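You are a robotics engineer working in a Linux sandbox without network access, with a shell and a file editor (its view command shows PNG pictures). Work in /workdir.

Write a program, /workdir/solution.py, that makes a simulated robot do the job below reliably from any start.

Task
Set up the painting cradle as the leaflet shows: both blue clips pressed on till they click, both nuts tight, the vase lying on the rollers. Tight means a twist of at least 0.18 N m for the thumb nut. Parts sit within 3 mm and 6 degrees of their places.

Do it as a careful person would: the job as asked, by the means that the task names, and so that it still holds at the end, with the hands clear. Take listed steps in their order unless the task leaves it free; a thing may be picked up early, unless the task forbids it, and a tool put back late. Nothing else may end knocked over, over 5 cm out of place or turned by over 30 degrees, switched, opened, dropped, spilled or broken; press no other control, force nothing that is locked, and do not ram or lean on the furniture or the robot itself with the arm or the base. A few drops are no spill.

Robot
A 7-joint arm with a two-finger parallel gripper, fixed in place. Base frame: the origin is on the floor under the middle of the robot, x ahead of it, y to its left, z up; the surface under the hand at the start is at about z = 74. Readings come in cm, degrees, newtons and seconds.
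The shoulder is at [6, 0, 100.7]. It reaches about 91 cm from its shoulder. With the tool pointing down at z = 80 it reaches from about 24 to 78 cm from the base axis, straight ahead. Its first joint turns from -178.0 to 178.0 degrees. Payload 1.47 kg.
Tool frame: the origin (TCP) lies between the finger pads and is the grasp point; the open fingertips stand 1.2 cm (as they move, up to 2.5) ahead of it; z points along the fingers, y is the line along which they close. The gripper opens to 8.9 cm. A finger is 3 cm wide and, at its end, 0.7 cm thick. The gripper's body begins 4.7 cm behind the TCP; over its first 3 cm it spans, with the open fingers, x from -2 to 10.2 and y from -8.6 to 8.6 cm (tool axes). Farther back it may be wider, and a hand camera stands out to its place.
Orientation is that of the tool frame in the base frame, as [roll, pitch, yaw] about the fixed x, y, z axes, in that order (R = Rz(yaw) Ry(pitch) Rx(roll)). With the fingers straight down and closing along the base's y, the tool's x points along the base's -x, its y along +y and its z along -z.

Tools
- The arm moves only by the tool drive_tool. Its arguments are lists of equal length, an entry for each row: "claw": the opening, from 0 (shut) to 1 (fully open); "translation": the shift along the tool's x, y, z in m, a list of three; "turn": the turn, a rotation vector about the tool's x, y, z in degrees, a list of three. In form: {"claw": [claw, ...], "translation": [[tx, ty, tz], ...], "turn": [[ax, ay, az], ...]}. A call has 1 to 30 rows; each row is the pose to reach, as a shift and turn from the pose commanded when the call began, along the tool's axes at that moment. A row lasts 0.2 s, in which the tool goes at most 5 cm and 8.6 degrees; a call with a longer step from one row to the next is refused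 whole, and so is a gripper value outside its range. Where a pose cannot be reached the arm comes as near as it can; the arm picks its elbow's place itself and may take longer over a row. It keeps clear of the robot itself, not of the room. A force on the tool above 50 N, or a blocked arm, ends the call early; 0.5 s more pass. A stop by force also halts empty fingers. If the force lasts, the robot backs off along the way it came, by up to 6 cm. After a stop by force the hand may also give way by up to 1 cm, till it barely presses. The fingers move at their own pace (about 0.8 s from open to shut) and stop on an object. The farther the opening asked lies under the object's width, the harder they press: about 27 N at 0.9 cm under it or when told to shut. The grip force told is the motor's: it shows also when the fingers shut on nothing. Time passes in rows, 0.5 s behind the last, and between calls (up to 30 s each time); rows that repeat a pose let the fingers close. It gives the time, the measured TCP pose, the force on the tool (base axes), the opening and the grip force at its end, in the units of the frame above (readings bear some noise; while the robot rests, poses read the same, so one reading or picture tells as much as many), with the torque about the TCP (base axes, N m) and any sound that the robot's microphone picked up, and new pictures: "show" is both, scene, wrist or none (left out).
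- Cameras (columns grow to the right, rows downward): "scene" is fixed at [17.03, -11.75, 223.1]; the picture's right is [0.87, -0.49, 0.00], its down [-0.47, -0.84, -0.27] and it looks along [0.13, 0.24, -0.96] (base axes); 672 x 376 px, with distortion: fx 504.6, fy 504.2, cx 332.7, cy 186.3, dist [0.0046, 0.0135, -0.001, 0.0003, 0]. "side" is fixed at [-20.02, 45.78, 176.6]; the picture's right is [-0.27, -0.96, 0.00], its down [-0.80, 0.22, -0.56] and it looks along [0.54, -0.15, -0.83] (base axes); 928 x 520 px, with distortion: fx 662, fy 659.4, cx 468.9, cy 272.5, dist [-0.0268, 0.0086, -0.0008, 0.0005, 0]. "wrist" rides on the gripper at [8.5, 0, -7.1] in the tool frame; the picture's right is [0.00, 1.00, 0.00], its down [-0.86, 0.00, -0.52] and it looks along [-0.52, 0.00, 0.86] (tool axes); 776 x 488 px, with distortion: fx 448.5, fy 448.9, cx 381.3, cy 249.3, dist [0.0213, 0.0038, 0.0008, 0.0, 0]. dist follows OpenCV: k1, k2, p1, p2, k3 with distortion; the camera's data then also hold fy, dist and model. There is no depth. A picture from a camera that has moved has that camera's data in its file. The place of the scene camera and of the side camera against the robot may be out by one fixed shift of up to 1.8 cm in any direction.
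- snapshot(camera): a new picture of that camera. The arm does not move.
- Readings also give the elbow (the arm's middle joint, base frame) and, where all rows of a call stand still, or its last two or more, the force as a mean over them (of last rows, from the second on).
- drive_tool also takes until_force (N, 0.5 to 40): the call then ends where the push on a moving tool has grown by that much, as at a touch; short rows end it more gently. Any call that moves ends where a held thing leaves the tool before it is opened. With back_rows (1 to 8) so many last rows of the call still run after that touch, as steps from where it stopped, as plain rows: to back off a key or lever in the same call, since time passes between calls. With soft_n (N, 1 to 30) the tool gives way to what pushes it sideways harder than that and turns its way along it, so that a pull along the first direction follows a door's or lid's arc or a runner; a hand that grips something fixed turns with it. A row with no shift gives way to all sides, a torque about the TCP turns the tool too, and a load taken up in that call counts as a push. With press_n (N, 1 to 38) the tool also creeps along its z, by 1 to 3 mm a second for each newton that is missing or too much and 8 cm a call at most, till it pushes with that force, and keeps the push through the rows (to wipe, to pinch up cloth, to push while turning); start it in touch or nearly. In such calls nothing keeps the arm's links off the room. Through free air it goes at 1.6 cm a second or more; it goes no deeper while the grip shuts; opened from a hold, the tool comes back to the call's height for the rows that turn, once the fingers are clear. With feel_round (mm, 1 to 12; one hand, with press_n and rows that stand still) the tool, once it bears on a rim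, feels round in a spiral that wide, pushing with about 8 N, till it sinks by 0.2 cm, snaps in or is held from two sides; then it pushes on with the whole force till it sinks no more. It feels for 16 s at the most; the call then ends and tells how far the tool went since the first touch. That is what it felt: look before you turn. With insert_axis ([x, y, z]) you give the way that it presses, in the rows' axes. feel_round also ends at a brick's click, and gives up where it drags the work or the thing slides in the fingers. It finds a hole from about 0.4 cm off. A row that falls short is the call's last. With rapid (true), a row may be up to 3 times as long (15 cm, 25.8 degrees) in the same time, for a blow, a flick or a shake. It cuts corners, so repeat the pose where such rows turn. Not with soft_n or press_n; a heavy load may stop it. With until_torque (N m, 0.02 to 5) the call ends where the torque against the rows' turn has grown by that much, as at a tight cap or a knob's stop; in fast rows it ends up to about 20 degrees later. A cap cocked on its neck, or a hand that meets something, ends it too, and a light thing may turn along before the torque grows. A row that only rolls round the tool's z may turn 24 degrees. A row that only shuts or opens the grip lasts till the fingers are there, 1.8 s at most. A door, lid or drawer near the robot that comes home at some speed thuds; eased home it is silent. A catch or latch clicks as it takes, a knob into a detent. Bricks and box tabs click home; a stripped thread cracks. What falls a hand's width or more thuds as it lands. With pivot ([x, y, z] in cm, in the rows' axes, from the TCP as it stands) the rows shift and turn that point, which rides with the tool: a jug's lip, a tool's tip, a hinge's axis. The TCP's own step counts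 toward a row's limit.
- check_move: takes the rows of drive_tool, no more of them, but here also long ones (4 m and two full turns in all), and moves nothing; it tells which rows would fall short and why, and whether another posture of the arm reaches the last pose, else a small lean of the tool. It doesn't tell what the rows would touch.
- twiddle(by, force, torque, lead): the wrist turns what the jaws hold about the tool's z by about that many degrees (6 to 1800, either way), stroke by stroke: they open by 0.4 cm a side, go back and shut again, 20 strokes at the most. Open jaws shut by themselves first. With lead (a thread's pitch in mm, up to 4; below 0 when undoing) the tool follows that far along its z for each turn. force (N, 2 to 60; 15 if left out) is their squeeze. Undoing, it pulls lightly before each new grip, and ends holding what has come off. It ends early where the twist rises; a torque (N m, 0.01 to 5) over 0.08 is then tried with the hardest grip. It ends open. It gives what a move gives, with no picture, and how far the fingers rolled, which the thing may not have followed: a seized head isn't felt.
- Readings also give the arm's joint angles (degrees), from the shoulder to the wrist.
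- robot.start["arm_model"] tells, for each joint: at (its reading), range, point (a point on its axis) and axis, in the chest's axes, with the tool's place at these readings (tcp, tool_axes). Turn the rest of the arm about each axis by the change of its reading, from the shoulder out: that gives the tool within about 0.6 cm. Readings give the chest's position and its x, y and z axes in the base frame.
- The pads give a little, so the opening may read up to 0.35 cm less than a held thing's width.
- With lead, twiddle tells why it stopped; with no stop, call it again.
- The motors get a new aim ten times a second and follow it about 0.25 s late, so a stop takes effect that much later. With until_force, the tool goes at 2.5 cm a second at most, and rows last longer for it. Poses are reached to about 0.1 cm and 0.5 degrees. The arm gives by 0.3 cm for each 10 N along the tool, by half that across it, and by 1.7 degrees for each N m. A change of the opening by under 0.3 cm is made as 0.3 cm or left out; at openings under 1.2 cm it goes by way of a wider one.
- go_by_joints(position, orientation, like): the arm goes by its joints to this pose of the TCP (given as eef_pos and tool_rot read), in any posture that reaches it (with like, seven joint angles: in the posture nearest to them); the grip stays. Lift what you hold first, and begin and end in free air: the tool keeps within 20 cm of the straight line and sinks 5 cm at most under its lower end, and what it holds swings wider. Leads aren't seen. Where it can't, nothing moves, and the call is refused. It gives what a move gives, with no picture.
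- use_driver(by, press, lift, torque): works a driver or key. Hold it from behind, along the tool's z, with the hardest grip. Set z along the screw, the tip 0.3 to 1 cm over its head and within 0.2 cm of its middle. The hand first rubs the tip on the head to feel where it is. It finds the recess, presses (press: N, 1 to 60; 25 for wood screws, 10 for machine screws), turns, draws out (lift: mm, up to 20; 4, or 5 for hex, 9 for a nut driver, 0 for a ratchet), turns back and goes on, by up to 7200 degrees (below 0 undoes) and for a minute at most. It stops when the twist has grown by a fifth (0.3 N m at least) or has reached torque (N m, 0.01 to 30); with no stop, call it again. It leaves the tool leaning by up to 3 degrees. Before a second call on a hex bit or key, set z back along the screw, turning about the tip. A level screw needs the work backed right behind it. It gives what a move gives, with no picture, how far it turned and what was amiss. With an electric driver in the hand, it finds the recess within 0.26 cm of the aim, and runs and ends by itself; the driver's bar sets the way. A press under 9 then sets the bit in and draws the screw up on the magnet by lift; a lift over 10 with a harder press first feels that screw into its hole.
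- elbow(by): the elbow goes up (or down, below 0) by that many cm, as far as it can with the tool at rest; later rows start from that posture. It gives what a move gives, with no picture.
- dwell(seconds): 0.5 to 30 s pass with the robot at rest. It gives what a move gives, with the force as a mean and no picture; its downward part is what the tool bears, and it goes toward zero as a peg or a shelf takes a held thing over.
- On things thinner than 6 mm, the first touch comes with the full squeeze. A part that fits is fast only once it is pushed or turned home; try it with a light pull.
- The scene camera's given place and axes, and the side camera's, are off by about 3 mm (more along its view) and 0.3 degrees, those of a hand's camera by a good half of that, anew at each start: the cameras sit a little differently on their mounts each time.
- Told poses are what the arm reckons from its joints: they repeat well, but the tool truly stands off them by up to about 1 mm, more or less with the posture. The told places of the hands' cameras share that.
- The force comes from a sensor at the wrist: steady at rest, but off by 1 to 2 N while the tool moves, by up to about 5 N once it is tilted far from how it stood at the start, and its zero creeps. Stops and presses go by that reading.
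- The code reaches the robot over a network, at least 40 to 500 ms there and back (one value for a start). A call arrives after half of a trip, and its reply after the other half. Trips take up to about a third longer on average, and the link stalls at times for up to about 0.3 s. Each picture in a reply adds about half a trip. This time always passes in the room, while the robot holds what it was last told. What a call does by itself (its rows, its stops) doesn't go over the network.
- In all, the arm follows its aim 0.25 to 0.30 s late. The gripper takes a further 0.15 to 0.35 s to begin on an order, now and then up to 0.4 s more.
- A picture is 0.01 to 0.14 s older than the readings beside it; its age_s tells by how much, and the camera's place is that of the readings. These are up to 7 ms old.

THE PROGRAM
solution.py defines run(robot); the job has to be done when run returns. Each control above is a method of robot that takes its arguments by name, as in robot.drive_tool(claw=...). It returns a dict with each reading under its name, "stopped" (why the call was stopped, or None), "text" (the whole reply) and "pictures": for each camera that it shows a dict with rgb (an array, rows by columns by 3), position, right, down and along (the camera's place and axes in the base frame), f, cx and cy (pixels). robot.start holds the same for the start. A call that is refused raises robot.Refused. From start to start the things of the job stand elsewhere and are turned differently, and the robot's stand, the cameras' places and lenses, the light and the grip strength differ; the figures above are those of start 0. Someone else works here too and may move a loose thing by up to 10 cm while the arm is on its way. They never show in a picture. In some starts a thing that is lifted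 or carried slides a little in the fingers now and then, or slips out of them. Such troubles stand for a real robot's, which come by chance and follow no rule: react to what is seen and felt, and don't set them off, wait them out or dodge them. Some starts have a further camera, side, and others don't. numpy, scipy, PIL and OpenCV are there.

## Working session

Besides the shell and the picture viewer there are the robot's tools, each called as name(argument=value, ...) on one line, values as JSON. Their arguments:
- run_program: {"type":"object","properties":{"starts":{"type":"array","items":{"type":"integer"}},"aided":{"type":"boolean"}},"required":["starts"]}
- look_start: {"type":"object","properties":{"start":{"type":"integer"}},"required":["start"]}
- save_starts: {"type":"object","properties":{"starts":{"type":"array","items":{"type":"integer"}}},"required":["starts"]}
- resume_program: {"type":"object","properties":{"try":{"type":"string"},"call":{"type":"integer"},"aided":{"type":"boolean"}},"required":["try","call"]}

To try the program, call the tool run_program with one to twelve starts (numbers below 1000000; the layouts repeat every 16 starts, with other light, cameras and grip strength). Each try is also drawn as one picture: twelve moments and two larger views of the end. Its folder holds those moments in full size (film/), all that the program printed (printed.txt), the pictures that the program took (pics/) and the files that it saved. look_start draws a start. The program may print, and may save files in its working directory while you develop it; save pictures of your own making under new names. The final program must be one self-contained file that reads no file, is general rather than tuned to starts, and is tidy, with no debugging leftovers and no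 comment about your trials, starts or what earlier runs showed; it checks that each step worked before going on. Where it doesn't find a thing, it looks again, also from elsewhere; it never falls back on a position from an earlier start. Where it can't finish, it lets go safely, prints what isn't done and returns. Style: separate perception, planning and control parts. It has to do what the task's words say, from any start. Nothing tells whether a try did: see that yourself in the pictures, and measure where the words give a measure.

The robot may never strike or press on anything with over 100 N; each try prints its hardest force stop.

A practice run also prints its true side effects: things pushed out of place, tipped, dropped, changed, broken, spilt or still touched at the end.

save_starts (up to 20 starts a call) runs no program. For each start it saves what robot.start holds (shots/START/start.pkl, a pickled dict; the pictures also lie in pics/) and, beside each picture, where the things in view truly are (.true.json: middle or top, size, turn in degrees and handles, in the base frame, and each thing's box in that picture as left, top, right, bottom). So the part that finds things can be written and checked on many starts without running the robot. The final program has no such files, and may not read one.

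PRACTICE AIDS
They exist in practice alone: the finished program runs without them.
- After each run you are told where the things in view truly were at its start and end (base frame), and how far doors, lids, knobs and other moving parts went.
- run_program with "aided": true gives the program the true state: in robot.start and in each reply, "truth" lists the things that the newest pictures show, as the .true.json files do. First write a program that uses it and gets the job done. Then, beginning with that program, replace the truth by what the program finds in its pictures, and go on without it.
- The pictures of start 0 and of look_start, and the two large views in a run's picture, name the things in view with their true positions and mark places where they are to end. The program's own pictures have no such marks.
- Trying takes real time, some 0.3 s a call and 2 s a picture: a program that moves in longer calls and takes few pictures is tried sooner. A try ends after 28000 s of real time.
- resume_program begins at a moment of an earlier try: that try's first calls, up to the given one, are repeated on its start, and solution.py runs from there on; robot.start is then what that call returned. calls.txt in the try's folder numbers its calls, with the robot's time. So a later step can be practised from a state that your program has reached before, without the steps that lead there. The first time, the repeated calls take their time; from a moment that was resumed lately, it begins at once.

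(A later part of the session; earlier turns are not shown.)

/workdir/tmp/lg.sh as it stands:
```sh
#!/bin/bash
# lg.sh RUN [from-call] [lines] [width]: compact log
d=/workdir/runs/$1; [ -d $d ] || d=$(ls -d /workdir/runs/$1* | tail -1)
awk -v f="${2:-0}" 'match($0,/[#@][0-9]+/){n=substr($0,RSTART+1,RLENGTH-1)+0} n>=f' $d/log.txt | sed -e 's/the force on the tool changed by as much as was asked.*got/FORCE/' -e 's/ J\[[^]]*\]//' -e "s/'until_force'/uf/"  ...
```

```bash
cd /workdir; ls runs | tail -8; tmp/lg.sh 036_start215 385 70 170
```

```text
035_start98
035_start99
036_start201
036_start202
036_start203
036_start204
036_start205
036_start215
  #385 d26  t1205 p[51.48,-40.46,85.8] r[179.9,0.1,-41.6] F[0.5,1.0,0.0] w6.19 g0.1 
    @386 NEWPLACE brush cup [51.5, -40.5, 76.4] yaw72.0 tilt180
    @386 sight brush cup s0.69 n122 d[ 0.16 -0.22 -0.   -0.   -0.   -0.  ] err[ 0.16 -0.22  0.02] 0.0 tilt180
  #387 d2  t1207 p[51.69,-40.77,84.82] r[179.9,0.1,-41.6] F[0.6,1.1,0.1] w6.19 g0.1 
  #388 d20 {uf: 8} t1211 p[51.7,-40.67,78.86] r[179.9,0.0,-41.6] F[0.4,0.9,0.1] w6.19 g0.0 
    @389 sight brush cup s0.56 n192 d[-0.1   0.13 -0.   -0.   -0.   -0.  ] err[ 0.05 -0.1   0.02] 0.0 tilt180
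  #390 d1  t1213 p[51.68,-40.67,78.84] r[179.9,0.0,-41.6] F[0.3,1.1,-0.1] w3.56 g16.7 
    @391 take brush cup s0.55 n139 d[-0.03 -0.07 -0.   -0.    0.   -0.  ] err[ 0.17 -0.36  0.02] 0.0 tilt180
  #392 d7 {uf: 15} t1216 p[51.68,-40.69,81.89] r[179.9,0.0,-41.6] F[0.7,0.7,-0.3] w3.56 g16.2 
> put @392 brush cup cost0.4 lean0/0 open6.2/5.0
  #393 d25  t1221 p[51.13,-10.12,83.48] r[-179.8,-0.1,-66.2] F[0.7,0.9,-0.3] w3.56 g17.1 
    @394 INHAND brush cup off[-0.39 -0.07  0.06] tilt180 SLID
    @394 sight_base cradle base s0.97 n217 d[-0.02  0.   -0.    0.   -0.   -0.03] err[ 0.13 -0.12  0.07] -0.2 tilt0
  #395 d2  t1222 p[51.16,-10.23,83.48] r[-179.9,-0.1,-66.2] F[0.5,0.9,0.0] w3.56 g17.1 
  #396 d15 {uf: 8} t1225 p[51.14,-10.21,80.75] r[-179.9,-0.2,-66.2] F[-0.4,0.1,1.7] w3.56 g16.4 stopped in row 13: FORCE
  #397 d3 {'press_n': 18,'feel_round': 3,'insert_axis': [-0.0,0.0,1.0]} t1229 p[51.09,-10.3,79.79] r[-180.0,0.2,-65.9] F[-0.5,0.6,1.4] w3.56 g17.0 the tool went since the
    @397 insert SHORT [-0.07 -0.14 -0.05] True
  #398 d1  t1230 p[51.1,-10.31,79.79] r[-180.0,0.1,-65.9] F[0.4,0.7,0.1] w5.0 g0.1 
  #399 d6  t1232 p[51.18,-10.36,86.76] r[-180.0,0.1,-65.9] F[0.4,0.9,0.3] w5.0 g0.0 
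    @400 check brush cup s0.63 n122 d[ 0.05 -0.01 -0.    0.   -0.   -0.  ] err[ 0.16 -0.24  0.02] 0.0 tilt180
  #401 d17  t1236 p[46.71,-15.85,93.81] r[-179.9,3.7,-127.8] F[0.2,0.9,0.4] w8.89 g0.0 
  #403 d19  t1240 p[55.24,-16.09,93.81] r[180.0,3.9,-54.8] F[0.1,1.0,0.4] w8.89 g0.0 
  #405 d17  t1244 p[47.68,-9.47,94.94] r[-180.0,-31.3,-12.8] F[-0.2,0.3,0.9] w8.89 g0.1 
  #407 d17  t1249 p[57.38,-6.83,93.84] r[179.8,3.6,29.1] F[0.5,0.8,0.1] w8.89 g0.2 
  #409 d19  t1253 p[49.69,-3.22,93.83] r[179.8,3.7,101.9] F[0.6,0.9,0.1] w8.89 g0.0 
> inspect @410  
    @410 inspect cradle base s0.83 n1272 d[ 0.03 -0.02 -0.    0.   -0.   -0.09] err[ 0.18 -0.14  0.07] -0.3 tilt0
    @410 fit_in_place brush cup s0.62 n343 d[ 0.03  0.13 -0.   -0.    0.    0.  ] err[ 0.15 -0.12  0.02] 0.0 tilt180
    @410 fit_in_place brush cup s0.71 n343 d[ 0.01  0.11 -0.17 -0.94  0.29  0.  ] err[ 0.14 -0.15 -0.15] 0.0 tilt180
    @410 right_way_round brush cup s0.66 n371 d[-0.02 -0.03 -0.17 -1.05  0.38 -0.  ] err[ 0.14 -0.15 -0.15] 0.0 tilt180
    @410 plan_step took 10s
> take @410 brush cup cost6.2 lean33/56 open6.2/5.0
  #411 d19  t1269 p[52.65,-8.73,92.02] r[-165.5,9.2,20.5] F[0.4,1.6,0.2] w6.19 g0.1 
  #412 d18  t1273 p[54.42,-13.69,85.51] r[178.9,33.4,-48.9] F[0.5,1.6,0.1] w6.19 g0.1 
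    @413 sight brush cup s0.53 n127 d[-0.16  0.1  -0.    0.   -0.   -0.  ] err[-0.03 -0.06 -0.15] 0.0 tilt180
  #414 d2  t1274 p[54.07,-13.26,84.72] r[179.0,33.3,-48.8] F[0.3,1.5,0.4] w6.19 g0.1 
  #415 d21 {uf: 8} t1279 p[51.86,-10.84,79.67] r[179.0,33.3,-48.8] F[0.6,1.6,0.5] w6.19 g0.0 
  #416 d1  t1280 p[51.8,-10.9,79.7] r[178.8,33.3,-49.0] F[-0.2,-0.1,0.1] w3.56 g18.2 
  #417 d6 {uf: 15} t1282 p[51.85,-10.81,82.7] r[178.7,33.3,-49.0] F[0.7,1.6,-0.2] w3.56 g18.0 
> set_down @417 brush cup cost6.2 lean33/56 open6.2/5.0
  #418 d24  t1289 p[45.7,-36.81,79.85] r[179.9,-56.0,-42.6] F[0.8,-0.1,1.0] w3.56 g18.1 
  #419 elbow 0 {'by': 30} t1290 p[45.73,-36.81,79.83] r[-180.0,-56.0,-42.7] F[0.6,0.0,1.1] w3.56 g18.0 out of reach,approached as far as the arm can: row 1
  #420 d18 {uf: 5} t1294 p[45.74,-36.91,76.96] r[179.9,-56.5,-42.6] F[0.4,0.2,2.0] w3.56 g17.9 stopped in row 18: FORCE
  #421 d1  t1295 p[45.73,-36.89,76.95] r[-179.6,-56.1,-43.0] F[0.7,-0.3,1.0] w5.0 g0.0 
  #422 d6  t1297 p[41.47,-32.95,80.87] r[-179.6,-56.1,-43.1] F[0.9,-0.2,1.2] w5.0 g0.1 
> take @422 brush cup cost4.4 lean20/70 open6.2/5.0
  #423 d22  t1303 p[50.33,-41.21,84.01] r[179.6,20.3,-43.1] F[0.5,1.3,0.1] w6.19 g0.2 
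    @424 NEWPLACE brush cup [47.6, -38.2, 75.8] yaw48.0 tilt90
    @424 sight brush cup s0.74 n125 d[ 0.2   0.13 -0.    0.    0.    0.25] err[ 0.1  -0.17  0.02] 0.0 tilt90
  #425 d2  t1304 p[50.39,-40.74,83.05] r[-179.9,20.1,-42.9] F[0.6,1.5,-0.1] w6.19 g0.0 
  #426 d20 {uf: 8} t1309 p[48.8,-39.49,77.46] r[-179.9,20.1,-42.9] F[0.6,1.3,0.0] w6.19 g0.0 
  #427 d1  t1311 p[48.92,-39.46,77.47] r[-179.9,20.0,-42.4] F[0.6,1.3,0.2] w3.49 g18.3 
  #428 d6 {uf: 15} t1312 p[48.86,-39.46,80.43] r[-179.9,20.0,-42.4] F[0.5,1.4,-0.1] w3.49 g18.2 
> set_down @428 brush cup cost4.4 lean20/70 open6.2/5.0
  #429 d24  t1318 p[37.9,-44.82,81.09] r[-179.7,-70.0,12.4] F[-1.1,0.1,2.1] w3.49 g18.5 
  #430 elbow 0 {'by': 30} t1320 p[37.88,-44.81,81.13] r[-179.7,-69.9,12.5] F[-1.5,-0.1,1.8] w3.49 g18.6 out of reach,approached as far as the arm can: row 1
  #431 d19 {uf: 5} t1324 p[37.96,-44.9,78.1] r[-179.5,-70.0,12.3] F[-1.4,-0.1,2.7] w3.49 g18.3 stopped in row 19: FORCE
  #432 d1  t1325 p[37.91,-44.82,78.12] r[-179.5,-70.0,12.3] F[-1.3,0.0,1.7] w5.0 g0.1 
  #433 d6  t1327 p[31.49,-46.37,80.48] r[-179.7,-69.8,12.9] F[-1.2,0.0,1.8] w5.0 g0.0 
> take @433 brush cup cost0.4 lean0/0 open6.2/5.0
  #434 d16  t1331 p[35.43,-45.55,90.53] r[-157.2,-27.2,-25.6] F[-0.5,0.6,0.8] w6.19 g0.0 
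  #435 d15  t1335 p[39.53,-44.45,85.84] r[179.9,-0.2,-52.9] F[0.7,0.8,0.0] w6.19 g0.0 
    @436 NEWPLACE brush cup [39.7, -44.4, 76.4] yaw88.0 tilt0
    @436 sight brush cup s0.79 n122 d[ 0.2  -0.04 -0.   -0.   -0.   -0.  ] err[-0.   -0.14  0.02] 0.0 tilt0
  #437 d2  t1336 p[39.71,-44.51,84.82] r[179.9,-0.2,-52.9] F[0.5,1.1,0.5] w6.19 g0.1 
  #438 d20 {uf: 8} t1341 p[39.68,-44.51,78.85] r[179.9,-0.2,-52.9] F[0.6,0.9,0.1] w6.19 g0.1 
    @439 sight brush cup s0.51 n194 d[ 0.    0.01 -0.   -0.   -0.   -0.  ] err[ 0.   -0.13  0.02] 0.0 tilt0
  #440 d1  t1342 p[39.68,-44.51,78.88] r[179.9,-0.2,-52.9] F[0.7,0.9,0.0] w3.56 g18.9 
    @441 take brush cup s0.61 n141 d[ 0.05  0.02 -0.   -0.   -0.    0.  ] err[ 0.05 -0.11  0.02] 0.0 tilt0
  #442 d7 {uf: 15} t1345 p[39.69,-44.55,81.82] r[179.9,-0.2,-52.9] F[0.4,0.9,0.1] w3.56 g18.7 
```

```bash
cd /workdir; tmp/lg.sh 036_start215 442 200 170 | grep -E "^>|cup|RESULT" | head -30; cat src/45_fallen.py src/60_control.py
```

```text
> put @442 brush cup cost0.4 lean0/0 open6.2/5.0
    @445 INHAND brush cup off[-0.17  0.03  0.05] tilt0 
    @450 check brush cup s0.59 n121 d[ 0.04 -0.03 -0.   -0.   -0.    0.  ] err[ 0.06 -0.18  0.02] 0.0 tilt0
> take @450 vase cost3.1 lean55/35 open7.6/6.4
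> put @456 vase cost3.1 lean55/35 open7.6/6.4
> inspect @474  
    @474 fit_in_place brush cup s0.65 n311 d[ 0.02 -0.01 -0.    0.   -0.   -0.  ] err[ 0.03 -0.17  0.02] 0.0 tilt0
    @474 fit_in_place brush cup s0.64 n309 d[ 0.06  0.   -0.06  0.12 -1.31 -0.  ] err[ 0.08 -0.17 -0.03] 0.0 tilt0
    @474 right_way_round brush cup s0.54 n296 d[ 0.06  0.01 -0.07  0.31 -1.95  0.  ] err[ 0.09 -0.16 -0.05] 0.0 tilt0
# ======================================================================
# Perception: a part that lies in any pose
# ======================================================================

VOXEL, FACINGS, HIGHEST_FOOT = 0.4, 16, 9.2
FALLEN_RADIUS = 10.5


def certainty(part):
    """By how much a fit's score passes a false one's. Steel and glass show weakly; shadows pass for black."""
    return part.score - {PILLAR: 0.42, VASE: 0.45, NUT: 0.64}.get(part.kind, GOOD_SCORE)


def orientations(kind):
    """Turns that cover the ways a part can lie, finely enough for its size."""
    half = np.ptp(kind.tipped_edges.start, axis=0) / 2
    lever = norm(half)

    def steps(radius, last):
        return np.arange(0, last + 1, 90 / np.ceil(max(1.7 * radius, 3)))

    if kind.axis is not None:
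        tilts = [(pitch, 0) for pitch in steps(lever, 90 if kind in (ROLLER, PILLAR) else 180)]
    elif kind is REST:
        tilts = itertools.product(steps(0.7 * lever, 35), (0, 30, -30, 60, -60, 90))
    else:
        tilts = [(pitch, roll) for pitch in steps(0.85 * lever, 90)
                 for roll in steps(norm(half[1:]) * np.cos(np.radians(pitch)), 359 * (pitch < 89))]
    return [frame(yaw=yaw, pitch=pitch, roll=roll) for pitch, roll in tilts for yaw in steps(1.15 * lever, 359)]


def edge_evidence(view, colour):
    """For each way that an edge may face: how well each pixel suits the outline of a thing of this colour."""
    smooth = cv2.GaussianBlur(view.rgb, (0, 0), 1.0)
    dx, dy = cv2.Sobel(smooth, -1, 1, 0, scale=0.3), cv2.Sobel(smooth, -1, 0, 1, scale=0.3)
    grid = np.stack(np.meshgrid(*map(np.arange, view.size)), axis=-1)
    for angle in np.arange(FACINGS) * 2 * np.pi / FACINGS:
        x, y = np.cos(angle), np.sin(angle)
        slope = excess(norm(dx * x + dy * y, axis=2) - 1.2 * norm(dy * x - dx * y, axis=2), 0)
        inside, outside = (sample(view.likeness(colour), grid + side * np.array([x, y])) for side in (-3, 3))
        merit = slope / (slope + 5 + 0.05 * smooth.mean(axis=2)) * inside * (1 - 0.6 * outside)
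        merit = cv2.GaussianBlur(np.minimum(merit / 0.25, 1).astype(np.float32), (0, 0), 1.2)
        yield sum(cv2.dilate(merit, disc(radius)) for radius in (3, 6, 9)) / 3


def outline_votes(kind, views, world, centre, radius):
    """For each way that a part may be turned, the place near a centre where the views suit it best."""
    edges = kind.tipped_edges
    lengths = norm(edges.end - edges.start, axis=1)
    marks = np.interp(np.arange(0.2, lengths.sum(), 0.45), np.r_[0, np.cumsum(lengths)], np.arange(len(lengths) + 1))
    which, share = marks.astype(int), marks[:, None] % 1
    points = edges.start[which] * (1 - share) + edges.end[which] * share - kind.middle
    along, left, right = unit(edges.end - edges.start)[which], edges.left[which], edges.right[which]
    convex = dot(np.cross(left, right), along) > 0
    skin = (kind.skin - kind.middle)[np.linspace(0, len(kind.skin) - 1, 30).astype(int)]

    size = norm(kind.corners - kind.middle, axis=1).max() + VOXEL
    across = np.arange(-radius - size, radius + size, VOXEL)
    heights = np.arange(-VOXEL, HIGHEST_FOOT + 2 * size + VOXEL, VOXEL)
    voxels = np.stack(np.meshgrid(heights, across, across, indexing="ij")[::-1], axis=-1).reshape(-1, len(across), 3)
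    voxels += [*centre[:2], world.table.z]
    strides = len(across) ** np.arange(3)
    taken = (world.screens().near(centre, radius + size + 8).distance(voxels).ravel() < -0.3) * np.int16(250)
    votes = []
    for view in views:
        pixels = view.project(voxels)
        shown = view.frames(pixels) & (sample(view.open_area(NOTHING), pixels) > 0.5)
        votes.append([np.where(shown, 100 * sample(evidence, pixels), 30).astype(np.uint8).ravel()
                      for evidence in edge_evidence(view, kind.colour)])

    voxels, count = voxels.reshape(-1, 3), int(HIGHEST_FOOT / VOXEL) * strides[2]
    outside = (norm(voxels[:count, :2] - centre[:2], axis=1) > radius) * np.int16(20000)
    for turn in orientations(kind):
        first = int(round(1 - apply(turn, kind.corners - kind.middle)[:, 2].min() / VOXEL)) * strides[2]
        total, offsets = -outside, first + np.round(apply(turn, points) / VOXEL).astype(int) @ strides
        for view, facings in zip(views, votes):
            to_camera = view.pose[:3, :3].T @ turn[:3, :3]
            eye = (view.eye - centre) @ turn[:3, :3] - points
            rim = np.flatnonzero(convex & ((dot(left, eye) > 0) != (dot(right, eye) > 0)))
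            rim = rim[np.linspace(0, len(rim) - 1, 20).astype(int)]
            normals = np.cross(along[rim], eye[rim]) * np.sign(dot(left, eye))[rim, None] @ to_camera.T
            for offset, facing in zip(offsets[rim], np.round(heading(normals.T) * FACINGS / 360).astype(int)):
                votes_here = facings[facing % FACINGS][max(offset, 0):][:count]
                total[:len(votes_here)] += votes_here
        for offset in first + np.round(apply(turn, skin) / VOXEL).astype(int) @ strides:
            taken_here = taken[max(offset, 0):][:count]
            total[:len(taken_here)] -= taken_here
        best = total.argmax()
        yield Part(kind, frame(*voxels[first + best]) @ turn @ frame(*-kind.middle), total[best] / (2000 * len(views)))


def levelled(part, views, blockers):
    """The part set exactly into the stance that it nearly has, if it has one."""
    for stance in part.kind.stances:
        if part.tilt_from(stance) < 4:
            ups = equivalents(part.kind, stance)[:, 2, :3] @ part.pose[:3, :3].T
            turn = np.degrees(np.cross(ups[ups[:, 2].argmax()], UP))
            pose = frame(*part.middle) @ nudge([0, 0, 0, *turn]) @ shifted(part.pose, *-part.middle)
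            level = refit(Part(part.kind, pose), views, blockers, 0.3, ANY_HEIGHT)
            return level if level.score > part.score - 0.06 else part
    return part


def hollow_shows(part, views, z, radius, rim):
    """How much darker than its rim the middle of a round part's end is; 0 if no view faces that end."""
    out, shares = part.pose[:3, 2] * np.sign(z - part.kind.middle[2]), []
    rings = apply(part.pose, np.array([circle(radius, z), circle(rim, z)]))
    for view in views:
        if unit(view.eye - rings[0, 0]) @ out > 0.35 and view.sees(rings[1]).all():
            inner, outer = np.median(sample(view.rgb.mean(axis=2), view.project(rings)), axis=1)
            shares.append(1 - (inner + 1) / (outer + 1))
    return np.median(shares) - 0.2 if shares else 0.0


def cup_hollow(cup, views):
    return hollow_shows(cup, views, 4.8, 1.1, 1.71)


def right_way_round(part, views, blockers):
    """The part or its mirror image, where their outlines are alike: a hollow or the vase's neck tells."""
    mirrors = {VASE: (4.55, lambda vase: refit(Part(GLASS, vase.pose), views, blockers, 0.2, [0.03] * 6).score),
               NUT: (1.5, lambda nut: hollow_shows(nut, views, 0.0, 0.12, 0.8)),
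               CUP: (4.8, lambda cup: cup_hollow(cup, views))}
    if part.kind not in mirrors:
        return part
    length, evidence = mirrors[part.kind]
    mirrored = refit(Part(part.kind, part.pose @ frame(z=length, roll=180)), views, blockers, 0.3, FREE)
    return max(part, mirrored, key=evidence)


def find_fallen(kind, views, world, centre, last=None):
    """A part of this kind that lies near a centre, in whatever pose or still as it was last; or None."""
    votes = sorted(outline_votes(kind, views, world, centre, FALLEN_RADIUS), key=lambda part: -part.score)
    tries = [next(part for part in votes if part.pose[2, 2] > 0.999)]
    for part in votes[:300]:
        if len(tries) < 14 and all(part.miss(other) > 0.8 or part.pose[2, :3] @ other.pose[2, :3] < 0 for other in tries):
            tries.append(part)
    blockers, ground = world.screens(), world.changed(gone=world.of(LEAFLET)).obstacles()
    fits = [refit(refit(part, views, blockers, 0.7, FREE), views, blockers, 0.3, FREE) for part in tries]
    stood = [Part(kind, frame(*part.middle, heading(part.pose[:3, 0])) @ frame(*-kind.middle))
             for part in sorted(fits, key=lambda part: -part.score)[:2]]
    fits += [refit(part, views, blockers, 0.7, ANY_HEIGHT) for part in tries[:1] + stood]
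    fits = [right_way_round(part, views, blockers) for part in fits if certainty(part) > -0.05]
    if last and (same := refit(last, views, blockers, 0.5)).score > 0.8 * last.score:
        fits.append(replace(right_way_round(same, views, blockers) if kind is CUP else same, confirmed=True))

    def rests(part):
        skin = apply(part.pose, kind.skin)
        return (ground.distance(skin).min() < 0.5 and (blockers + world.table.solids).distance(skin).min() > -0.55
                and all(holder.solids.distance(part.middle) > -0.2 for holder in world.holders()))

    def known(part):
        return any(twin.kind is kind and norm(twin.middle - part.middle) < 1.2 for twin in world.parts())

    good = [part for part in fits if (part.confirmed or certainty(part) > 0) and rests(part) and not known(part)]
    if not good:
        return None
    best = max(good, key=lambda part: part.score + 0.15 * np.log(part.shown) + 0.1 * part.confirmed
               + 0.05 * (part.pose[2, 2] > 0.99))
    return best if best.confirmed else levelled(best, views, blockers)


def colour_spots(kind, views, world):
    """Spots on the table where the views show a kind's colour; first those that nothing known explains."""
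    screen = world.solids(world.parts(world.of(LEAFLET)))
    cells, plan = colour_map(kind.colour, 1.5, views, world.table, screen, margin=1.0)
    known = world.solids() + BOARD.at(world.base.pose)
    twins = sum((part.solids for part in world.parts() if part.kind is kind), NOTHING)
    merit = cv2.GaussianBlur(plan * np.where(known.distance(cells) < 1, 0.4, 1), (0, 0), 0.9 / CELL)
    merit *= twins.distance(cells) > 2
    while merit.max() > 0.08:
        spot = cells[np.unravel_index(merit.argmax(), merit.shape)]
        merit[norm(cells - spot, axis=2) < 10] = 0
        yield spot




# ======================================================================
# Control: the arm and its camera
# ======================================================================

SQUEEZE, FIRM_SQUEEZE = 0.4, 0.9    # with the lighter one, a part that slips is not flung away
PLAIN_POSTURE = (0, 0, 96, 0, 82, 0)    # the second to the seventh joint


class Slipped(Trouble):
    """The held part has left the fingers."""


class OutOfReach(Trouble):
    """The joints did not get the tool to a pose."""


class Arm:
    """Moves the tool through poses in the base frame and keeps the newest readings."""

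    def __init__(self, robot):
        self.robot, self.opening = robot, FULL_OPENING
        self.grip = None        # the width of what the fingers hold
        self.load = None        # the part that they took, in the tool's frame
        self.snaps = 0          # how many have been heard
        self.read(robot.start)

    def call(self, control, **arguments):
        try:
            reply = getattr(self.robot, control)(**arguments)
        except self.robot.Refused as refusal:
            raise Trouble(f"the robot refused: {refusal}") from refusal
        self.snaps += any(line.startswith("heard") and "snap" in line for line in reply["text"].splitlines())
        return reply

    def read(self, reply, aim=None):
        """Takes in a reply. Rows count from the commanded pose, which the readings scatter about."""
        roll, pitch, yaw = reply["tool_rot"]
        self.pose = frame(*reply["eef_pos"], yaw, pitch, roll)
        self.width, self.grip_force, self.stopped = reply["gripper_width"], reply["gripper_force"], reply["stopped"]
        self.joints, self.elbow = reply["joint angles"], np.array(reply["elbow"])
        on_aim = aim is not None and not self.stopped and self.is_at(aim, 0.2)
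        self.aim = aim @ nudge(0.3 * difference(aim, self.pose)) if on_aim else self.pose

    def is_at(self, pose, tolerance):
        miss = difference(self.pose, pose)
        return norm(miss[:3]) < tolerance and norm(miss[3:]) < 4 * tolerance

    def has(self, width):
        """Whether the fingers press on something about this wide."""
        return self.grip_force > 2 and abs(self.width - width) < 0.5

    def drive(self, poses, **options):
        rows = np.array([difference(self.aim, pose) for pose in poses])
        reply = self.call("drive_tool", claw=[float(np.clip(self.opening / FULL_OPENING, 0, 1))] * len(rows),
                          translation=(rows[:, :3] / 100).tolist(), turn=rows[:, 3:].tolist(), **options)
        self.read(reply, None if "press_n" in options else poses[-1])
        if self.grip and (not self.has(self.grip) or "left the tool" in (self.stopped or "")):
            self.grip = None
            raise Slipped("the part has left the fingers")

    def follow(self, poses):
        """Goes through free air. If something stops it, it goes back a little the way it came."""
        way = [self.aim, *poses]
        for chunk in np.array_split(np.array(poses + poses[-1:]), len(poses) // 26 + 1):
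            self.drive(chunk)
            if not self.stopped and not self.is_at(chunk[-1], 0.25):
                self.drive(straight(self.aim, chunk[-1])[:30])
            if self.stopped or not self.is_at(chunk[-1], 1.0):
                trouble = Trouble(self.stopped) if self.stopped else OutOfReach("the arm did not get there")
                here = np.argmin([norm(difference(self.pose, pose)) for pose in way])
                self.drive(straight(self.aim, way[max(here - 3, 0)], 2.0)[:30])
                raise trouble

    def move(self, pose, step=3.0):
        self.follow(straight(self.aim, pose, step))

    def go(self, pose, world):
        """Goes to a pose. An empty hand that winds the arm up on the way unwinds it and goes again."""
        if not self.wound_up():
            try:
                self.travel(pose, world)
                if not self.wound_up():
                    return
            except OutOfReach:
                if self.load:
                    raise
        self.unwind(world)
        self.travel(pose, world)

    def wound_up(self):
        """Whether the shoulder's joints have turned against each other, or the wrist is bent the wrong way."""
        return not self.load and (abs(self.joints[2]) > 95 or self.joints[5] < -20 and not posture(self.pose)[3])

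    def unwind(self, world):
        """Takes the plainest posture. The hand may swing wide, so that is done high over the table's middle."""
        pose = aloft(world.table.pose, world)
        try:
            self.travel(pose, world)
        except OutOfReach:
            if gap(self.pose, pose) > 15 or self.pose[2, 3] < pose[2, 3] - 6:
                raise
        turn = Rotation.from_matrix(pose[:3, :3]).as_euler("xyz", degrees=True)
        like = [float(polar(pose)[0]), *PLAIN_POSTURE]
        self.read(self.call("go_by_joints", position=pose[:3, 3].tolist(), orientation=turn.tolist(), like=like))

    def travel(self, pose, world):
        """Goes to a pose by a way that keeps clear of all that is known, and keeps the elbow up."""
        opening = self.grip or max(self.width, self.opening)
        try:
            route = plan_route(self.aim, pose, opening, world, self.load, self.joints[6])
        except Trouble:
            if self.aim[2, 3] > world.table.z + 28:
                raise
            self.probe(shifted(self.aim, z=6), 8)
            route = plan_route(self.aim, pose, opening, world, self.load, self.joints[6])
        self.follow(route)
        self.raise_elbow()

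    def raise_elbow(self):
        if self.elbow[2] < posture(self.pose)[2][2] - 4:
            self.read(self.call("elbow", by=30), self.aim)

    def probe(self, pose, force, step=0.3):
        """Goes towards a pose till it meets a force; tells whether it did."""
        step = max(step, norm(pose[:3, 3] - self.aim[:3, 3]) / 28)
        self.drive(straight(self.aim, pose, step), until_force=force)
        return bool(self.stopped)

    def feel_in(self, force, width):
        """Presses straight down and feels round, width millimetres wide, for the way in."""
        self.drive([self.aim] * 3, press_n=force, feel_round=width, insert_axis=(-UP @ self.aim[:3, :3]).tolist())

    def open(self, opening):
        self.opening, self.grip, self.load = min(opening, FULL_OPENING), None, None
        self.drive([self.aim])

    def close_on(self, width):
        self.open(width - SQUEEZE)
        if self.grip_force < 8:
            self.open(width - SQUEEZE - 0.3)
        if not self.has(width):
            raise Trouble("the fingers did not close on the part")
        self.grip = width

    def twiddle(self, by, **options):
        """Turns what is between the fingers; tells how far they rolled."""
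        reply = self.call("twiddle", by=by, **options)
        self.read(reply)
        self.opening, self.grip, self.load = self.width, None, None
        return abs(reply["fingers rolled"])


class Camera:
    """The hand's camera, with what has been learnt of its light and its mount."""

    def __init__(self, arm):
        self.arm, self.light, self.error = arm, Light(), np.zeros(6)
        self.mount = inv(arm.pose) @ View(arm.robot.start["pictures"]["wrist"], self.light).told

    def looks_down_on(self, point):
        """From low down, tops glare and a fit is too uncertain."""
        return unit((self.arm.pose @ self.mount)[:3, 3] - point)[2] > 0.45

    def picture(self):
        return self.arm.call("snapshot", camera="wrist")["pictures"]["wrist"]

    def view(self, picture=None):
        blind = finger_solids(round(self.arm.width, 1)).grown(0.15).at(self.arm.pose)
        return View(picture or self.picture(), self.light, self.error, blind)
```

```bash
cd /workdir; cat src/50_planning.py
```

```text
# ======================================================================
# Planning: reach, grasps, routes
# ======================================================================

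def posture(poses):
    """How the arm takes tool poses with its elbow up.

    Returns the strain, which is infinite out of reach, the places of wrist and elbow, and
    whether the wrist is bent back, or so nearly straight that it may be.
    """
    x, z = poses[..., :3, 0], poses[..., :3, 2]
    neck = poses[..., :3, 3] - WRIST_BACK * z - SHOULDER
    offset = ahead = unit(np.cross(z, np.cross(UP, neck)))
    side = np.cross(z, ahead)
    for _ in range(3):
        wrist = neck - WRIST_ASIDE * offset
        reach, out = norm(wrist, axis=-1), unit(wrist * [1, 1, 0])
        bend = np.arccos(np.clip((FOREARM ** 2 + reach ** 2 - UPPER_ARM ** 2) / (2 * FOREARM * reach), -1, 1))
        slope = (np.arcsin(wrist[..., 2] / reach) - bend)[..., None]
        fifth = out * np.cos(slope - FOREARM_KINK) + UP * np.sin(slope - FOREARM_KINK)
        along, across = dot(fifth, ahead), dot(fifth, side)
        swing = np.arctan(across * along / (along ** 2 + 0.05))[..., None]
        offset = ahead * np.cos(swing) + side * np.sin(swing)
    roll = np.degrees(np.arccos(np.clip(dot(x, offset), -1, 1)))
    twist = np.abs(across) / np.sqrt(along ** 2 + 0.03)
    bent = along < 0.15
    strain = 0.25 * excess(reach, 60) + 0.15 * excess(24, reach) + 0.002 * roll + 0.02 * excess(roll, 120)
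    strain += twist ** 2 + 2 * bent
    within = (reach < 63.8) & (reach > 16) & (roll < 155) & (twist < 1.4)
    elbow = wrist - FOREARM * (out * np.cos(slope) + UP * np.sin(slope))
    return np.where(within, strain, np.inf), wrist + SHOULDER, elbow + SHOULDER, bent


def hand_room(poses, opening, solids):
    """The least room that fingers and hand have at each pose, beyond what they need."""
    balls = hand_balls(opening)
    need = balls[:, 3] + np.where(balls[:, 3] < 0.7, 0.08, 0.6)
    return (solids.distance(apply(poses, balls[:, :3])) - need).min(axis=-1)


def arm_strain(poses, world):
    """The strain of each pose; infinite also where the forearm would meet something."""
    strain, wrist, elbow, _ = posture(poses)
    links = np.stack([wrist + share * (elbow - wrist) for share in (0, 0.2, 0.4, 0.6)], axis=-2)
    solids = sum((thing.solids for thing in world.of(LEAFLET)), world.table.solids)
    if links[..., 2].min(initial=np.inf) < world.table.z + 23:
        solids += world.solids(without=world.of(LEAFLET)).grown(3.5)
    return np.where(solids.distance(links).min(axis=-1) > 6.5, strain, np.inf)


def brink(poses, world):
    """How near to the table's edge a part would come that slid out along the fingers at each pose."""
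    return excess(12, world.table.inside(poses[..., :3, 3] + 22 * poses[..., :3, 2]))


def lean(pose):
    """How far the tool leans from straight down."""
    return np.degrees(np.arccos(np.clip(-pose[..., 2, 2], -1, 1)))


TILTS = (0, 5, 10, 15, 20, 25, 30, 35, 40, 45, 50, 55)
DIPS = (2.2, 1.35, 1.15, 0.7, 0.45, 0.3)    # how far the fingers' lowest corner goes under the held point
BACK_OFF, CLEAR_LIFT, HOVER = 7.0, 3.0, 2.6
TRAVEL_HEIGHT, CARRY_STEP = 14.0, 1.6


def grasps(part, hold):
    """Poses of the tool in the part's frame, with what each costs, the cheapest first."""
    poses = equivalents(part.kind, part.pose) if part.kind.axis is not None else part.pose[None]
    pose = poses[np.argmin(np.abs(poses[:, 2, hold.across]) - 0.1 * poses[:, 2] @ [*hold.point, 1])]
    line = pose[:3, hold.across]
    if abs(line[2]) > 0.72:
        return np.zeros((0, 4, 4)), np.zeros(0)
    spot = frame(*apply(pose, hold.point), heading(line) - 90, roll=np.degrees(np.arcsin(line[2])))
    spot, found = inv(pose) @ spot @ HAND_DOWN, {}
    for tilt, sign, flip, dip in itertools.product(TILTS, (1, -1), (0, 180), DIPS):
        sin, cos = np.sin(np.radians(tilt)), np.cos(np.radians(tilt))
        corner = 0.0 if dip > 1.2 else min(tilt / 25, 1.0)      # how much the pad's corner has to do
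        bite = 1.5 if dip > 1.5 else (dip - 1.5 * (1 - corner) * sin) / (cos + corner * sin)
        if bite > 0.28 and (dip != 1.35 or tilt > 30):
            tool = spot @ frame(pitch=sign * tilt) @ frame(sign * corner * (1.5 - bite), yaw=flip)
            blind = dot(tool[:3, 0], np.subtract(hold.point, part.kind.middle) * [1, 1, 0]) < -1
            cost = hold.cost + 0.012 * tilt + 0.7 * (1.5 - bite) + 0.3 * blind
            found[sign * tilt, flip, dip] = cost, tool @ frame(z=bite - fingertip(hold.width))
    costs, tools = map(np.array, zip(*sorted(found.values(), key=lambda grasp: grasp[0])))
    palm = hand_balls(hold.width)[hand_balls(hold.width)[:, 3] > 1.0]
    free = (part.kind.solids.distance(apply(tools, palm[:, :3])) > palm[:, 3] + 0.2).all(axis=1)
    return tools[free], costs[free]


def end_costs(poses, most_lean, width, extras, rise, world):
    """What it costs to take or leave a part at each tool pose, and the best opening for it."""
    costs, chosen = np.where(lean(poses) <= most_lean, 0.0, np.inf), np.zeros(poses.shape[:-2])
    for way in (poses, poses @ frame(z=-BACK_OFF), shifted(poses, z=rise)):
        left = np.isfinite(costs)
        costs[left] = np.maximum(costs[left], arm_strain(way[left], world))
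    costs += 0.1 * brink(poses, world)
    for failed in world.failed:
        alike = dot(poses[..., :3, :3], failed[:3, :3]).min(axis=-1) > np.cos(np.radians(20))
        costs += 1.0 * (alike & (norm(poses[..., :3, 3] - failed[:3, 3], axis=-1) < 2))
    left = np.isfinite(costs)
    if left.any():
        solids = world.obstacles().near(poses[left][0, :3, 3], 38)
        lifted = np.full(costs.shape, -1.0)
        lifted[left] = hand_room(poses[left], width, solids)
        left = lifted > 0
        costs[~left], poses = np.inf, poses[left]
    if left.any():
        lifted = np.min([hand_room(shifted(poses, z=z), width, solids) for z in (rise / 2, rise)], axis=0)
        openings, crowding = np.minimum(width + np.array(extras), FULL_OPENING), []
        for rank, opening in enumerate(openings):
            ways = [poses @ frame(z=fingertip(width) - fingertip(opening) - z) for z in (0, 2.5, 5, BACK_OFF)]
            room = np.min([lifted] + [hand_room(way, opening, solids) for way in ways], axis=0)
            crowding.append(np.where(room > 0, 0.3 * rank + 0.5 * excess(1.0, room), np.inf))
        costs[left] += np.min(crowding, axis=0)
        chosen[left] = openings[np.argmin(crowding, axis=0)]
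    return costs, chosen


@dataclass
class Transfer:
    """How to bring a part from where it lies to a goal."""
    cost: float
    part: Part
    source: np.ndarray      # the part's pose, among its equivalents
    goal: np.ndarray
    grasp: np.ndarray       # the tool in the part's frame
    width: float
    opening: float
    release: float
    lift: float             # how far it has to go straight up to be free
    step: Step = None       # None where the part is only moved about on the table
    towed: list = ()        # the things that slide along with it; it is not lifted then


def lift_needed(part, world):
    """How far a part has to go straight up: a little, or right off the stud that it hangs on."""
    tips = apply(world.base.pose, [(x, STUD_Y, STUD_TOP) for x in (-STUD_X, STUD_X)])
    if any(part.solids.hide(tip + 5 * UP, (tip - STUD_TOP * UP)[None])[0] for tip in tips):
        return max(CLEAR_LIFT, tips[0, 2] + HOVER - part.corners[:, 2].min())
    return CLEAR_LIFT


def plan_transfer(part, goal, world, step=None):
    """The best grasp that suits both the part's place and its goal, or None. Goals may be several at one spot.

    For a small correction the hand keeps its turn, so that the arm's own errors cancel out.
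    """
    sources, goals = equivalents(part.kind, part.pose), equivalents(part.kind, goal)
    rise, most_lean = (step.travel + HOVER, step.most_lean) if step else (CLEAR_LIFT, 75.0)
    world, lift, best = world.changed(gone=[part]), lift_needed(part, world), None
    most_cost, per_turn = np.inf, 5.0 if step and norm(part.middle - apply(goal, part.kind.middle)) < 1.5 else 0.1
    for hold in part.kind.holds:
        if step and hold.across != 1:
            continue
        all_tools, all_costs = grasps(part, hold)
        for first in range(0, len(all_tools), 16):
            if all_costs[first] > most_cost:
                break
            tools, costs = all_tools[first:first + 16, None], all_costs[first:first + 16]
            starts, ends = sources @ tools, goals @ tools
            take, opening = end_costs(starts, 75.0, hold.width, (2.6, 1.4, 0.8), lift, world)
            take += 3 * np.abs(starts[..., 2, 1])
            usable = (costs + take.min(axis=1) < most_cost)[:, None]
            leave, release = end_costs(ends, np.where(usable, most_lean, -1), hold.width, (1.4, 0.6), rise, world)
            facing = dot(ends[..., :3, 0], unit((ends[..., :3, 3] - world.base.middle) * [1, 1, 0]))
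            leave += 3 * np.abs(ends[..., 2, 1]) + (0.012 * lean(ends) + 0.2 * (1 - facing)) * bool(step)
            turns = 1 - starts[..., :3, 0] @ ends[..., :3, 0].swapaxes(1, 2)
            costs = costs[:, None, None] + take[:, :, None] + leave[:, None] + per_turn * turns
            if costs.min() < most_cost:
                (g, i, j), most_cost = np.unravel_index(costs.argmin(), costs.shape), costs.min()
                best = Transfer(most_cost, part, sources[i], goals[j], tools[g, 0], hold.width,
                                opening[g, i], release[g, j], lift, step)
    return best


def placings(kind, stance, spot):
    """A part's poses in a stance on a spot of the table, turned this way and that."""
    turns = (0, 45, -45, 90, 180, 135, -135, -90)[:8 if stance is not AS_LAID_OUT else 1 if kind.axis == 2 else 4]
    return np.array([kind.resting(stance, spot, heading(spot - SHOULDER) + turn) for turn in turns])


def free_spots(world, part, stance, count=3):
    """Bare spots of the table in easy reach that have room for a part in a stance, the best first."""
    xs, ys = (np.arange(-half, half, 2.0) for half in world.table.half)
    spots, kind = apply(world.table.pose, box(xs, ys, [0.0])), part.kind
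    radius = norm(spots[:, :2] - SHOULDER[:2], axis=1)
    size = np.abs(apply(stance, kind.corners - kind.middle)[:, :2]).max()
    room = world.solids().distance(spots + 0.5 * UP) - size
    tall = sum((thing.solids for thing in world.of(LEAFLET) + world.of(VASE)), NOTHING).distance(spots + 9 * UP)
    costs = 0.5 * norm(spots - part.middle, axis=1) + 8 * excess(6, room) + 4 * excess(14, tall) + 3 * excess(radius, 62)
    costs += 2.5 * excess(18, world.table.inside(spots))
    costs[(world.table.inside(spots) < size + 5) | (radius < 32) | (room < 1.5)] = np.inf
    for _ in range(count):
        if np.isfinite(costs.min()):
            spot = spots[costs.argmin()]
            costs[norm(spots - spot, axis=1) < 8] = np.inf
            yield spot


def plan_setting_down(transfer, pose, world):
    """Turns a transfer whose part is held at this pose into one to a bare spot."""
    part = Part(transfer.part.kind, pose)
    for stance in part.kind.stances:
        for spot in free_spots(world, part, stance, 6):
            goals = equivalents(part.kind, placings(part.kind, stance, spot))
            ends = goals @ transfer.grasp
            costs, releases = end_costs(ends, 75.0, transfer.width, (1.4, 0.6), CLEAR_LIFT, world)
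            best = np.argmin(costs + 3 * np.abs(ends[:, 2, 1]))
            if np.isfinite(costs[best]):
                return replace(transfer, goal=goals[best], release=releases[best], step=None, towed=())
    raise Trouble(f"no bare spot for the {part.kind.name}")


def plan_regrasp(part, step, world):
    """Brings a part to a spot from where it can go to its place, or at least into a handier stance.

    A small part that has to be turned over may be let go a little above the table, for the fingers' sake.
    """
    if not plan_transfer(part, part.pose, world):
        return None
    kind = part.kind
    falls = (0, 0.6, 1.3) if kind in (NUT, CLIP) else (0,)

    def leads_on(place, spot, rank):
        new = Part(kind, place)
        after = world.changed([part], [new])
        if rank == 0:
            return plan_transfer(new, world.base.pose @ step.place, after, step)
        return plan_transfer(new, shifted(placings(kind, kind.stances[rank - 1], spot), z=falls[-1]), after)

    for rank, stance in enumerate(kind.stances):
        for spot in free_spots(world, part, stance):
            places = np.array([place for place in placings(kind, stance, spot) if leads_on(place, spot, rank)])
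            for fall in falls if len(places) else ():
                if transfer := plan_transfer(part, shifted(places, z=fall), world):
                    return transfer
    return None


def plan_removal(part, world, keep_off=()):
    """Takes a part that is in the way to a bare spot, well away from some poses."""
    for stance in part.kind.stances:
        for spot in free_spots(world, part, stance, 5):
            if all(gap(frame(*spot), pose) > 15 for pose in keep_off):
                if transfer := plan_transfer(part, placings(part.kind, stance, spot), world):
                    return transfer
    return None


def plan_tow(cheek, step, world):
    """Slides the cheeks' holder a little, by one cheek, to where the hand gets at them all."""
    group = [thing for thing in world.of(CHEEK_TRAY) + world.of(CHEEK) if gap(thing.pose, cheek.pose) < 7]
    if len(group) < 3 or any(thing.tilt_from(AS_LAID_OUT) > 5 for thing in group):
        return None
    others = world.changed(gone=group).solids()
    for length, angle in itertools.product((2.5, 4.0), range(0, 360, 30)):
        shift = frame(yaw=angle)[:3, 0] * length
        moved = [Part(thing.kind, shifted(thing.pose, *shift)) for thing in group]
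        skin = np.vstack([apply(thing.pose, thing.kind.skin) for thing in moved])
        after = world.changed(group, moved)
        if (others.distance(skin).min() > 0.5 and world.table.inside(skin).min() > 1
                and all(plan_transfer(thing, world.base.pose @ step.place, after, step) for thing in after.of(CHEEK))):
            empty = world.changed(gone=[thing for thing in group if thing is not cheek])
            transfer = plan_transfer(cheek, world.base.pose @ step.place, world, step)
            if np.isfinite(arm_strain(shifted(transfer.source @ transfer.grasp, *shift), empty)):
                return replace(transfer, goal=shifted(transfer.source, *shift), step=None, release=transfer.opening,
                               towed=[thing for thing in group if thing is not cheek])
    return None


@dataclass
class Shove:
    """A level push with the shut fingers."""
    part: Part
    start: np.ndarray       # of the tool
    shift: np.ndarray


def plan_shove(part, world):
    """Pushes a part that cannot be gripped where it lies into the open and into easy reach."""
    others, skin = world.changed(gone=[part]), apply(part.pose, part.kind.skin)
    things, obstacles, choices = others.solids() + BOARD.at(world.base.pose), others.obstacles(), []
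    for length, angle in itertools.product((3.0, 6.0, 10.0), range(0, 360, 15)):
        shift = frame(yaw=angle)[:3, 0] * length
        rooms = things.distance(skin + np.linspace(0, 1, 8)[:, None, None] * shift).min(axis=1)
        radius = norm((part.middle + shift - SHOULDER)[:2])
        if rooms.min() > min(rooms[0], 0) - 0.2 and world.table.inside(part.middle + shift) > 6:
            choices.append((0.15 * length - min(rooms[-1], 5) + 0.4 * excess(abs(radius - 46), 14), shift))
    balls, here = hand_balls(0), polar(frame(*part.middle) @ HAND_DOWN)
    tools = np.array([from_polar(*here[:3], 0, tilt, roll) for tilt in (0, 20, 40) for roll in range(-135, 136, 15)])
    tools[:, :2, 3] -= fingertip(0) * tools[:, :2, 2]
    lowest = (apply(tools, balls[:, :3])[..., 2] - balls[:, 3]).min(axis=1)
    tools[:, 2, 3] += max(skin[:, 2].min() + 0.35, part.middle[2] - 0.6) - lowest
    for _, shift in sorted(choices, key=lambda choice: choice[0]):
        starts = tools.copy()
        while (close := hand_room(starts, 0, part.solids) < 0.4).any():
            starts[close, :3, 3] -= 0.4 * unit(shift)
        way = np.array([shifted(starts, *offset) for offset in (*np.linspace(0, shift, 5), 2 * UP, 5 * UP)])
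        costs = arm_strain(way, world).max(axis=0) + np.abs(starts[:, :3, 0] @ unit(shift)) + 0.02 * lean(starts)
        costs[(hand_room(way, 0, obstacles).min(axis=0) < 0) | (hand_room(way[-2:], 0, part.solids).min(axis=0) < 0)] = np.inf
        if np.isfinite(costs.min()):
            return Shove(part, starts[costs.argmin()], shift + 0.6 * unit(shift))
    return None


def plan_step(step, world):
    """The next move towards a step: of its part to its place, or one that prepares for that; or None."""
    board = BOARD.at(world.base.pose)
    strays = [thing for thing in world.things
              if thing.kind.holds and board.distance(thing.middle * [1, 1, 0] + world.base.pose[2, 3] * UP) < 0.5]
    for stray in strays:
        if stray.kind is not step.kind and (transfer := plan_removal(stray, world)):
            return transfer
    goal = world.base.pose @ step.place
    parts = [stray for stray in strays if stray.kind is step.kind] or world.of(step.kind)
    direct = [transfer for part in parts if (transfer := plan_transfer(part, goal, world, step))]
    if direct:
        best = min(direct, key=lambda transfer: transfer.cost)
        stuck = step.kind is CHEEK and len(direct) < len(parts) and not world.towed
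        return stuck and plan_tow(best.part, step, world) or best
    for part in parts:
        if transfer := plan_regrasp(part, step, world):
            return transfer
    for part, other in itertools.product(parts, world.things):
        if other.kind.holds and other is not part and min(gap(other.pose, part.pose), gap(other.pose, goal)) < 22:
            cleared = world.changed(gone=[other])
            if plan_transfer(part, goal, cleared, step) or plan_regrasp(part, step, cleared):
                if transfer := plan_removal(other, world, [part.pose, goal]):
                    return transfer
    for part in parts + strays:
        if (part in strays or not plan_transfer(part, part.pose, world) or part.tilt_from(AS_LAID_OUT) > 10) and (
                shove := plan_shove(part, world)):
            return shove
    return None


def polar(pose):
    """A tool pose as bearing, radius, height, its lean (two numbers) and its roll."""
    arm = pose[:3, 3] - SHOULDER
    local = inv(frame(yaw=heading(arm)) @ HAND_DOWN) @ pose
    tilt = unit(np.cross(UP, local[:3, 2])) * lean(pose)
    roll = heading((inv(nudge([0, 0, 0, *tilt])) @ local)[:3, 0])
    return np.array([heading(arm), norm(arm[:2]), pose[2, 3], tilt[0], tilt[1], roll])


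def from_polar(bearing, radius, z, tilt_x=0.0, tilt_y=0.0, roll=0.0):
    place = frame(*SHOULDER[:2], z, bearing) @ frame(radius)
    return place @ HAND_DOWN @ nudge([0, 0, 0, tilt_x, tilt_y, 0]) @ frame(yaw=roll)


def aloft(pose, world):
    """A pose high above the table, on the same bearing, at which the upper arm stands nearly upright."""
    return from_polar(polar(pose)[0], 49, world.table.z + 34)


def sweep(start, end, step=3.0):
    """Poses between two polar ones, each a row apart."""
    change = end - start
    length = norm([np.radians(change[0]) * max(start[1], end[1]), change[1], change[2]])
    turn = abs(change[0] - change[5]) + norm(change[3:5]) + 0.3 * abs(change[5])
    count = int(np.ceil(max(length / step, turn / 7.5, 1e-6)))
    return [from_polar(*(start + change * k / count)) for k in range(1, count + 1)]


def course(start, end, step=3.0):
    """A sweep on which a wrist that has to bend the other way does so in the arm's plane and without rolling."""
    stops = [np.array(start), np.array(end)]
    order = int(posture(from_polar(*start))[3]) - int(posture(from_polar(*end))[3])
    if order:
        bent, plain = stops[::order]
        stops[1:1] = [np.r_[(bent + share * (plain - bent))[:3], 0, keep * bent[4], bent[5]]
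                      for share, keep in ((0.1, 1), (0.5, 0))][::order]
    return [pose for a, b in itertools.pairwise(stops) for pose in sweep(a, b, step)]


class Passage:
    """What the tool, with its load, has to keep clear of between two poses.

    load is the held part in the tool's frame, and roll tells roughly how far the wrist is wound up.
    """

    def __init__(self, start, end, opening, world, load, roll):
        self.ends, self.opening, self.world = np.array([start, end]), opening, world
        self.first, self.last = polar(start), polar(end)
        if abs(self.first[5]) > 140:
            self.first[5] = roll + wrap(self.first[5] - roll)
        self.solids = world.obstacles()
        self.skin = apply(load.pose, load.kind.skin) if load else np.zeros((1, 3))
        self.spare = np.minimum(self.room(self.ends) - 0.3, [[0.1], [1.6 if load else 0.1]])

    def room(self, poses):
        """The room that the hand has at each pose, and that of the load."""
        return np.array([hand_room(poses, self.opening, self.solids),
                         self.solids.distance(apply(poses, self.skin)).min(axis=-1)])

    def lack(self, poses):
        """How much more room each pose should have; less is asked for near the ends."""
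        away = norm(poses[:, None, :2, 3] - self.ends[:, :2, 3], axis=2)
        wanted = np.minimum((self.spare[:, None] + 0.15 * away).min(axis=2), [[1.8], [HOVER]])
        return (wanted - self.room(poses)).max(axis=0)


def high_route(passage):
    """Up, across and down. From a cramped start, the way up may be one that the arm seems not to reach."""
    first, last, world, ends = passage.first, passage.last, passage.world, passage.ends

    @lru_cache(maxsize=None)
    def leg(a, b, doubtful=False):
        poses = np.array(course(a, b))
        reached = np.isfinite(arm_strain(poses, world))
        return list(poses) if (reached[-1] if doubtful else reached.all()) and (passage.lack(poses) <= 0).all() else None

    def over(end, height, radius, leaning, doubtful):
        """The via above one end, with the leg between the two."""
        for aside in (0, 3, -3, 7, -7):
            via = (end[0] + aside, np.clip(end[1], 30, radius), max(end[2], height), *end[3:5] * leaning,
                   np.clip(end[5], -150, 150))
            if way := leg(tuple(end), via, doubtful) if end is first else leg(via, tuple(end)):
                return via, way
        return None

    lowest = min(apply(ends, np.r_[passage.skin, [[0, 0, 2.5]]])[..., 2].min(axis=1) - ends[:, 2, 3])
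    floor = world.table.z - lowest + TRAVEL_HEIGHT
    cramped = not np.isfinite(arm_strain(ends[0], world))
    choices = itertools.product(floor + np.arange(0, 44, 3), (99, 66, 58, 50, 42), (1, 0.5, 0), {cramped, True})
    for choice in sorted(choices, key=lambda c: c[0] - 0.25 * min(c[1], 70) - 3 * c[2] + 100 * c[3]):
        if (up := over(first, *choice)) and (down := over(last, *choice)) and (across := leg(up[0], down[0])):
            return up[1] + up[1][-1:] + across + across[-1:] + down[1]
    raise Trouble("no free way for the arm")


def low_route(passage):
    """A way for a load that stays just above what it passes, over bare table where it can; or None."""
    world, (start, end) = passage.world, passage.ends
    line = np.array([start] + course(passage.first, passage.last, CARRY_STEP))
    share = np.linspace(0, 1, len(line))[:, None]
    aside = np.cross(UP, end[:3, 3] - start[:3, 3]) * np.sin(np.pi * share)
    best, least = None, np.inf
    for bulge in (0, 0.12, -0.12, 0.25, -0.25, 0.4, -0.4):
        poses = line.copy()
        poses[:, :3, 3] += bulge * aside
        poses[1:-1, 2, 3] += world.table.z + CLEAR_LIFT - apply(poses[1:-1], passage.skin)[..., 2].min(axis=1)
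        tight = np.arange(len(poses))
        while len(tight := tight[(passage.lack(poses[tight]) > 0) & (poses[tight, 2, 3] < world.table.z + 45)]):
            poses[tight, 2, 3] += 0.7
        apart = excess(np.abs(share - share.T) * (len(poses) - 1), 1)
        poses[:, 2, 3] = (poses[:, 2, 3] - CARRY_STEP * apart).max(axis=1)
        load = apply(poses, passage.skin)
        ground = load.mean(axis=1) * [1, 1, 0] + UP * (world.table.z + 0.5)
        risk = load[..., 2].min(axis=1) - world.table.z + 2 * brink(poses, world)
        risk += 3 * excess(3, BOARD.at(world.base.pose).distance(ground))
        cost = (risk[1:] + 2) @ (norm(np.diff(poses[:, :3, 3], axis=0), axis=1) + 0.1)
        if cost < least and np.isfinite(arm_strain(poses, world)).all() and (passage.lack(poses) <= 0).all():
            best, least = poses, cost
    if best is None:
        return None
    return [pose for a, b in itertools.pairwise([start, *best, end]) for pose in straight(a, b, 2.4, 8.0)]


def plan_route(start, end, opening, world, load=None, roll=0.0):
    """A load goes low, so that it has not far to fall, if all else on the table is accounted for."""
    passage = Passage(start, end, opening, world, load, roll)
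    return load and len(world.missing()) <= 1 and low_route(passage) or high_route(passage)


def plan_look(world, mount, target, distance, roll=0.0, slant=0.0, side=0.0):
    """A free tool pose whose camera sees the target from a distance.

    It comes as near as it can to the wanted roll of the hand, the slant of the view, and
    the side that the camera looks from, counted from the robot's side.
    """
    bearing, poses, costs = heading(target - SHOULDER), [], []
    for far, turn, tip, around in itertools.product((1, 1.25, 1.5), (0, 30, -30, 60, -60), (0, 15, -15, 30, 45),
                                                    (0, 40, -40, 80, -80)):
        aim = frame(*target, bearing + side + around) @ frame(pitch=-slant - tip) @ frame(yaw=-side - around)
        poses.append(aim @ frame(z=far * distance, yaw=-90 - roll - turn, roll=180) @ inv(mount))
        costs.append(4 * (far - 1) + 0.015 * abs(turn) + 0.03 * abs(tip) + 0.005 * abs(around))
    poses = np.array(poses)
    costs += arm_strain(poses, world) + np.where(hand_room(poses, FULL_OPENING, world.obstacles()) > 3, 0, np.inf)
    if not np.isfinite(costs.min()):
        raise Trouble("no place to look from")
    return poses[costs.argmin()]


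def plan_press(clip, world):
    """The tool's pose at which the tips of the shut fingers touch the middle of a clip's top."""
    top = shifted(equivalents(CLIP, clip.pose), z=CLIP.corners[:, 2].max() + fingertip(0)) @ HAND_DOWN
    return top[np.argmin(arm_strain(top, world))]
```

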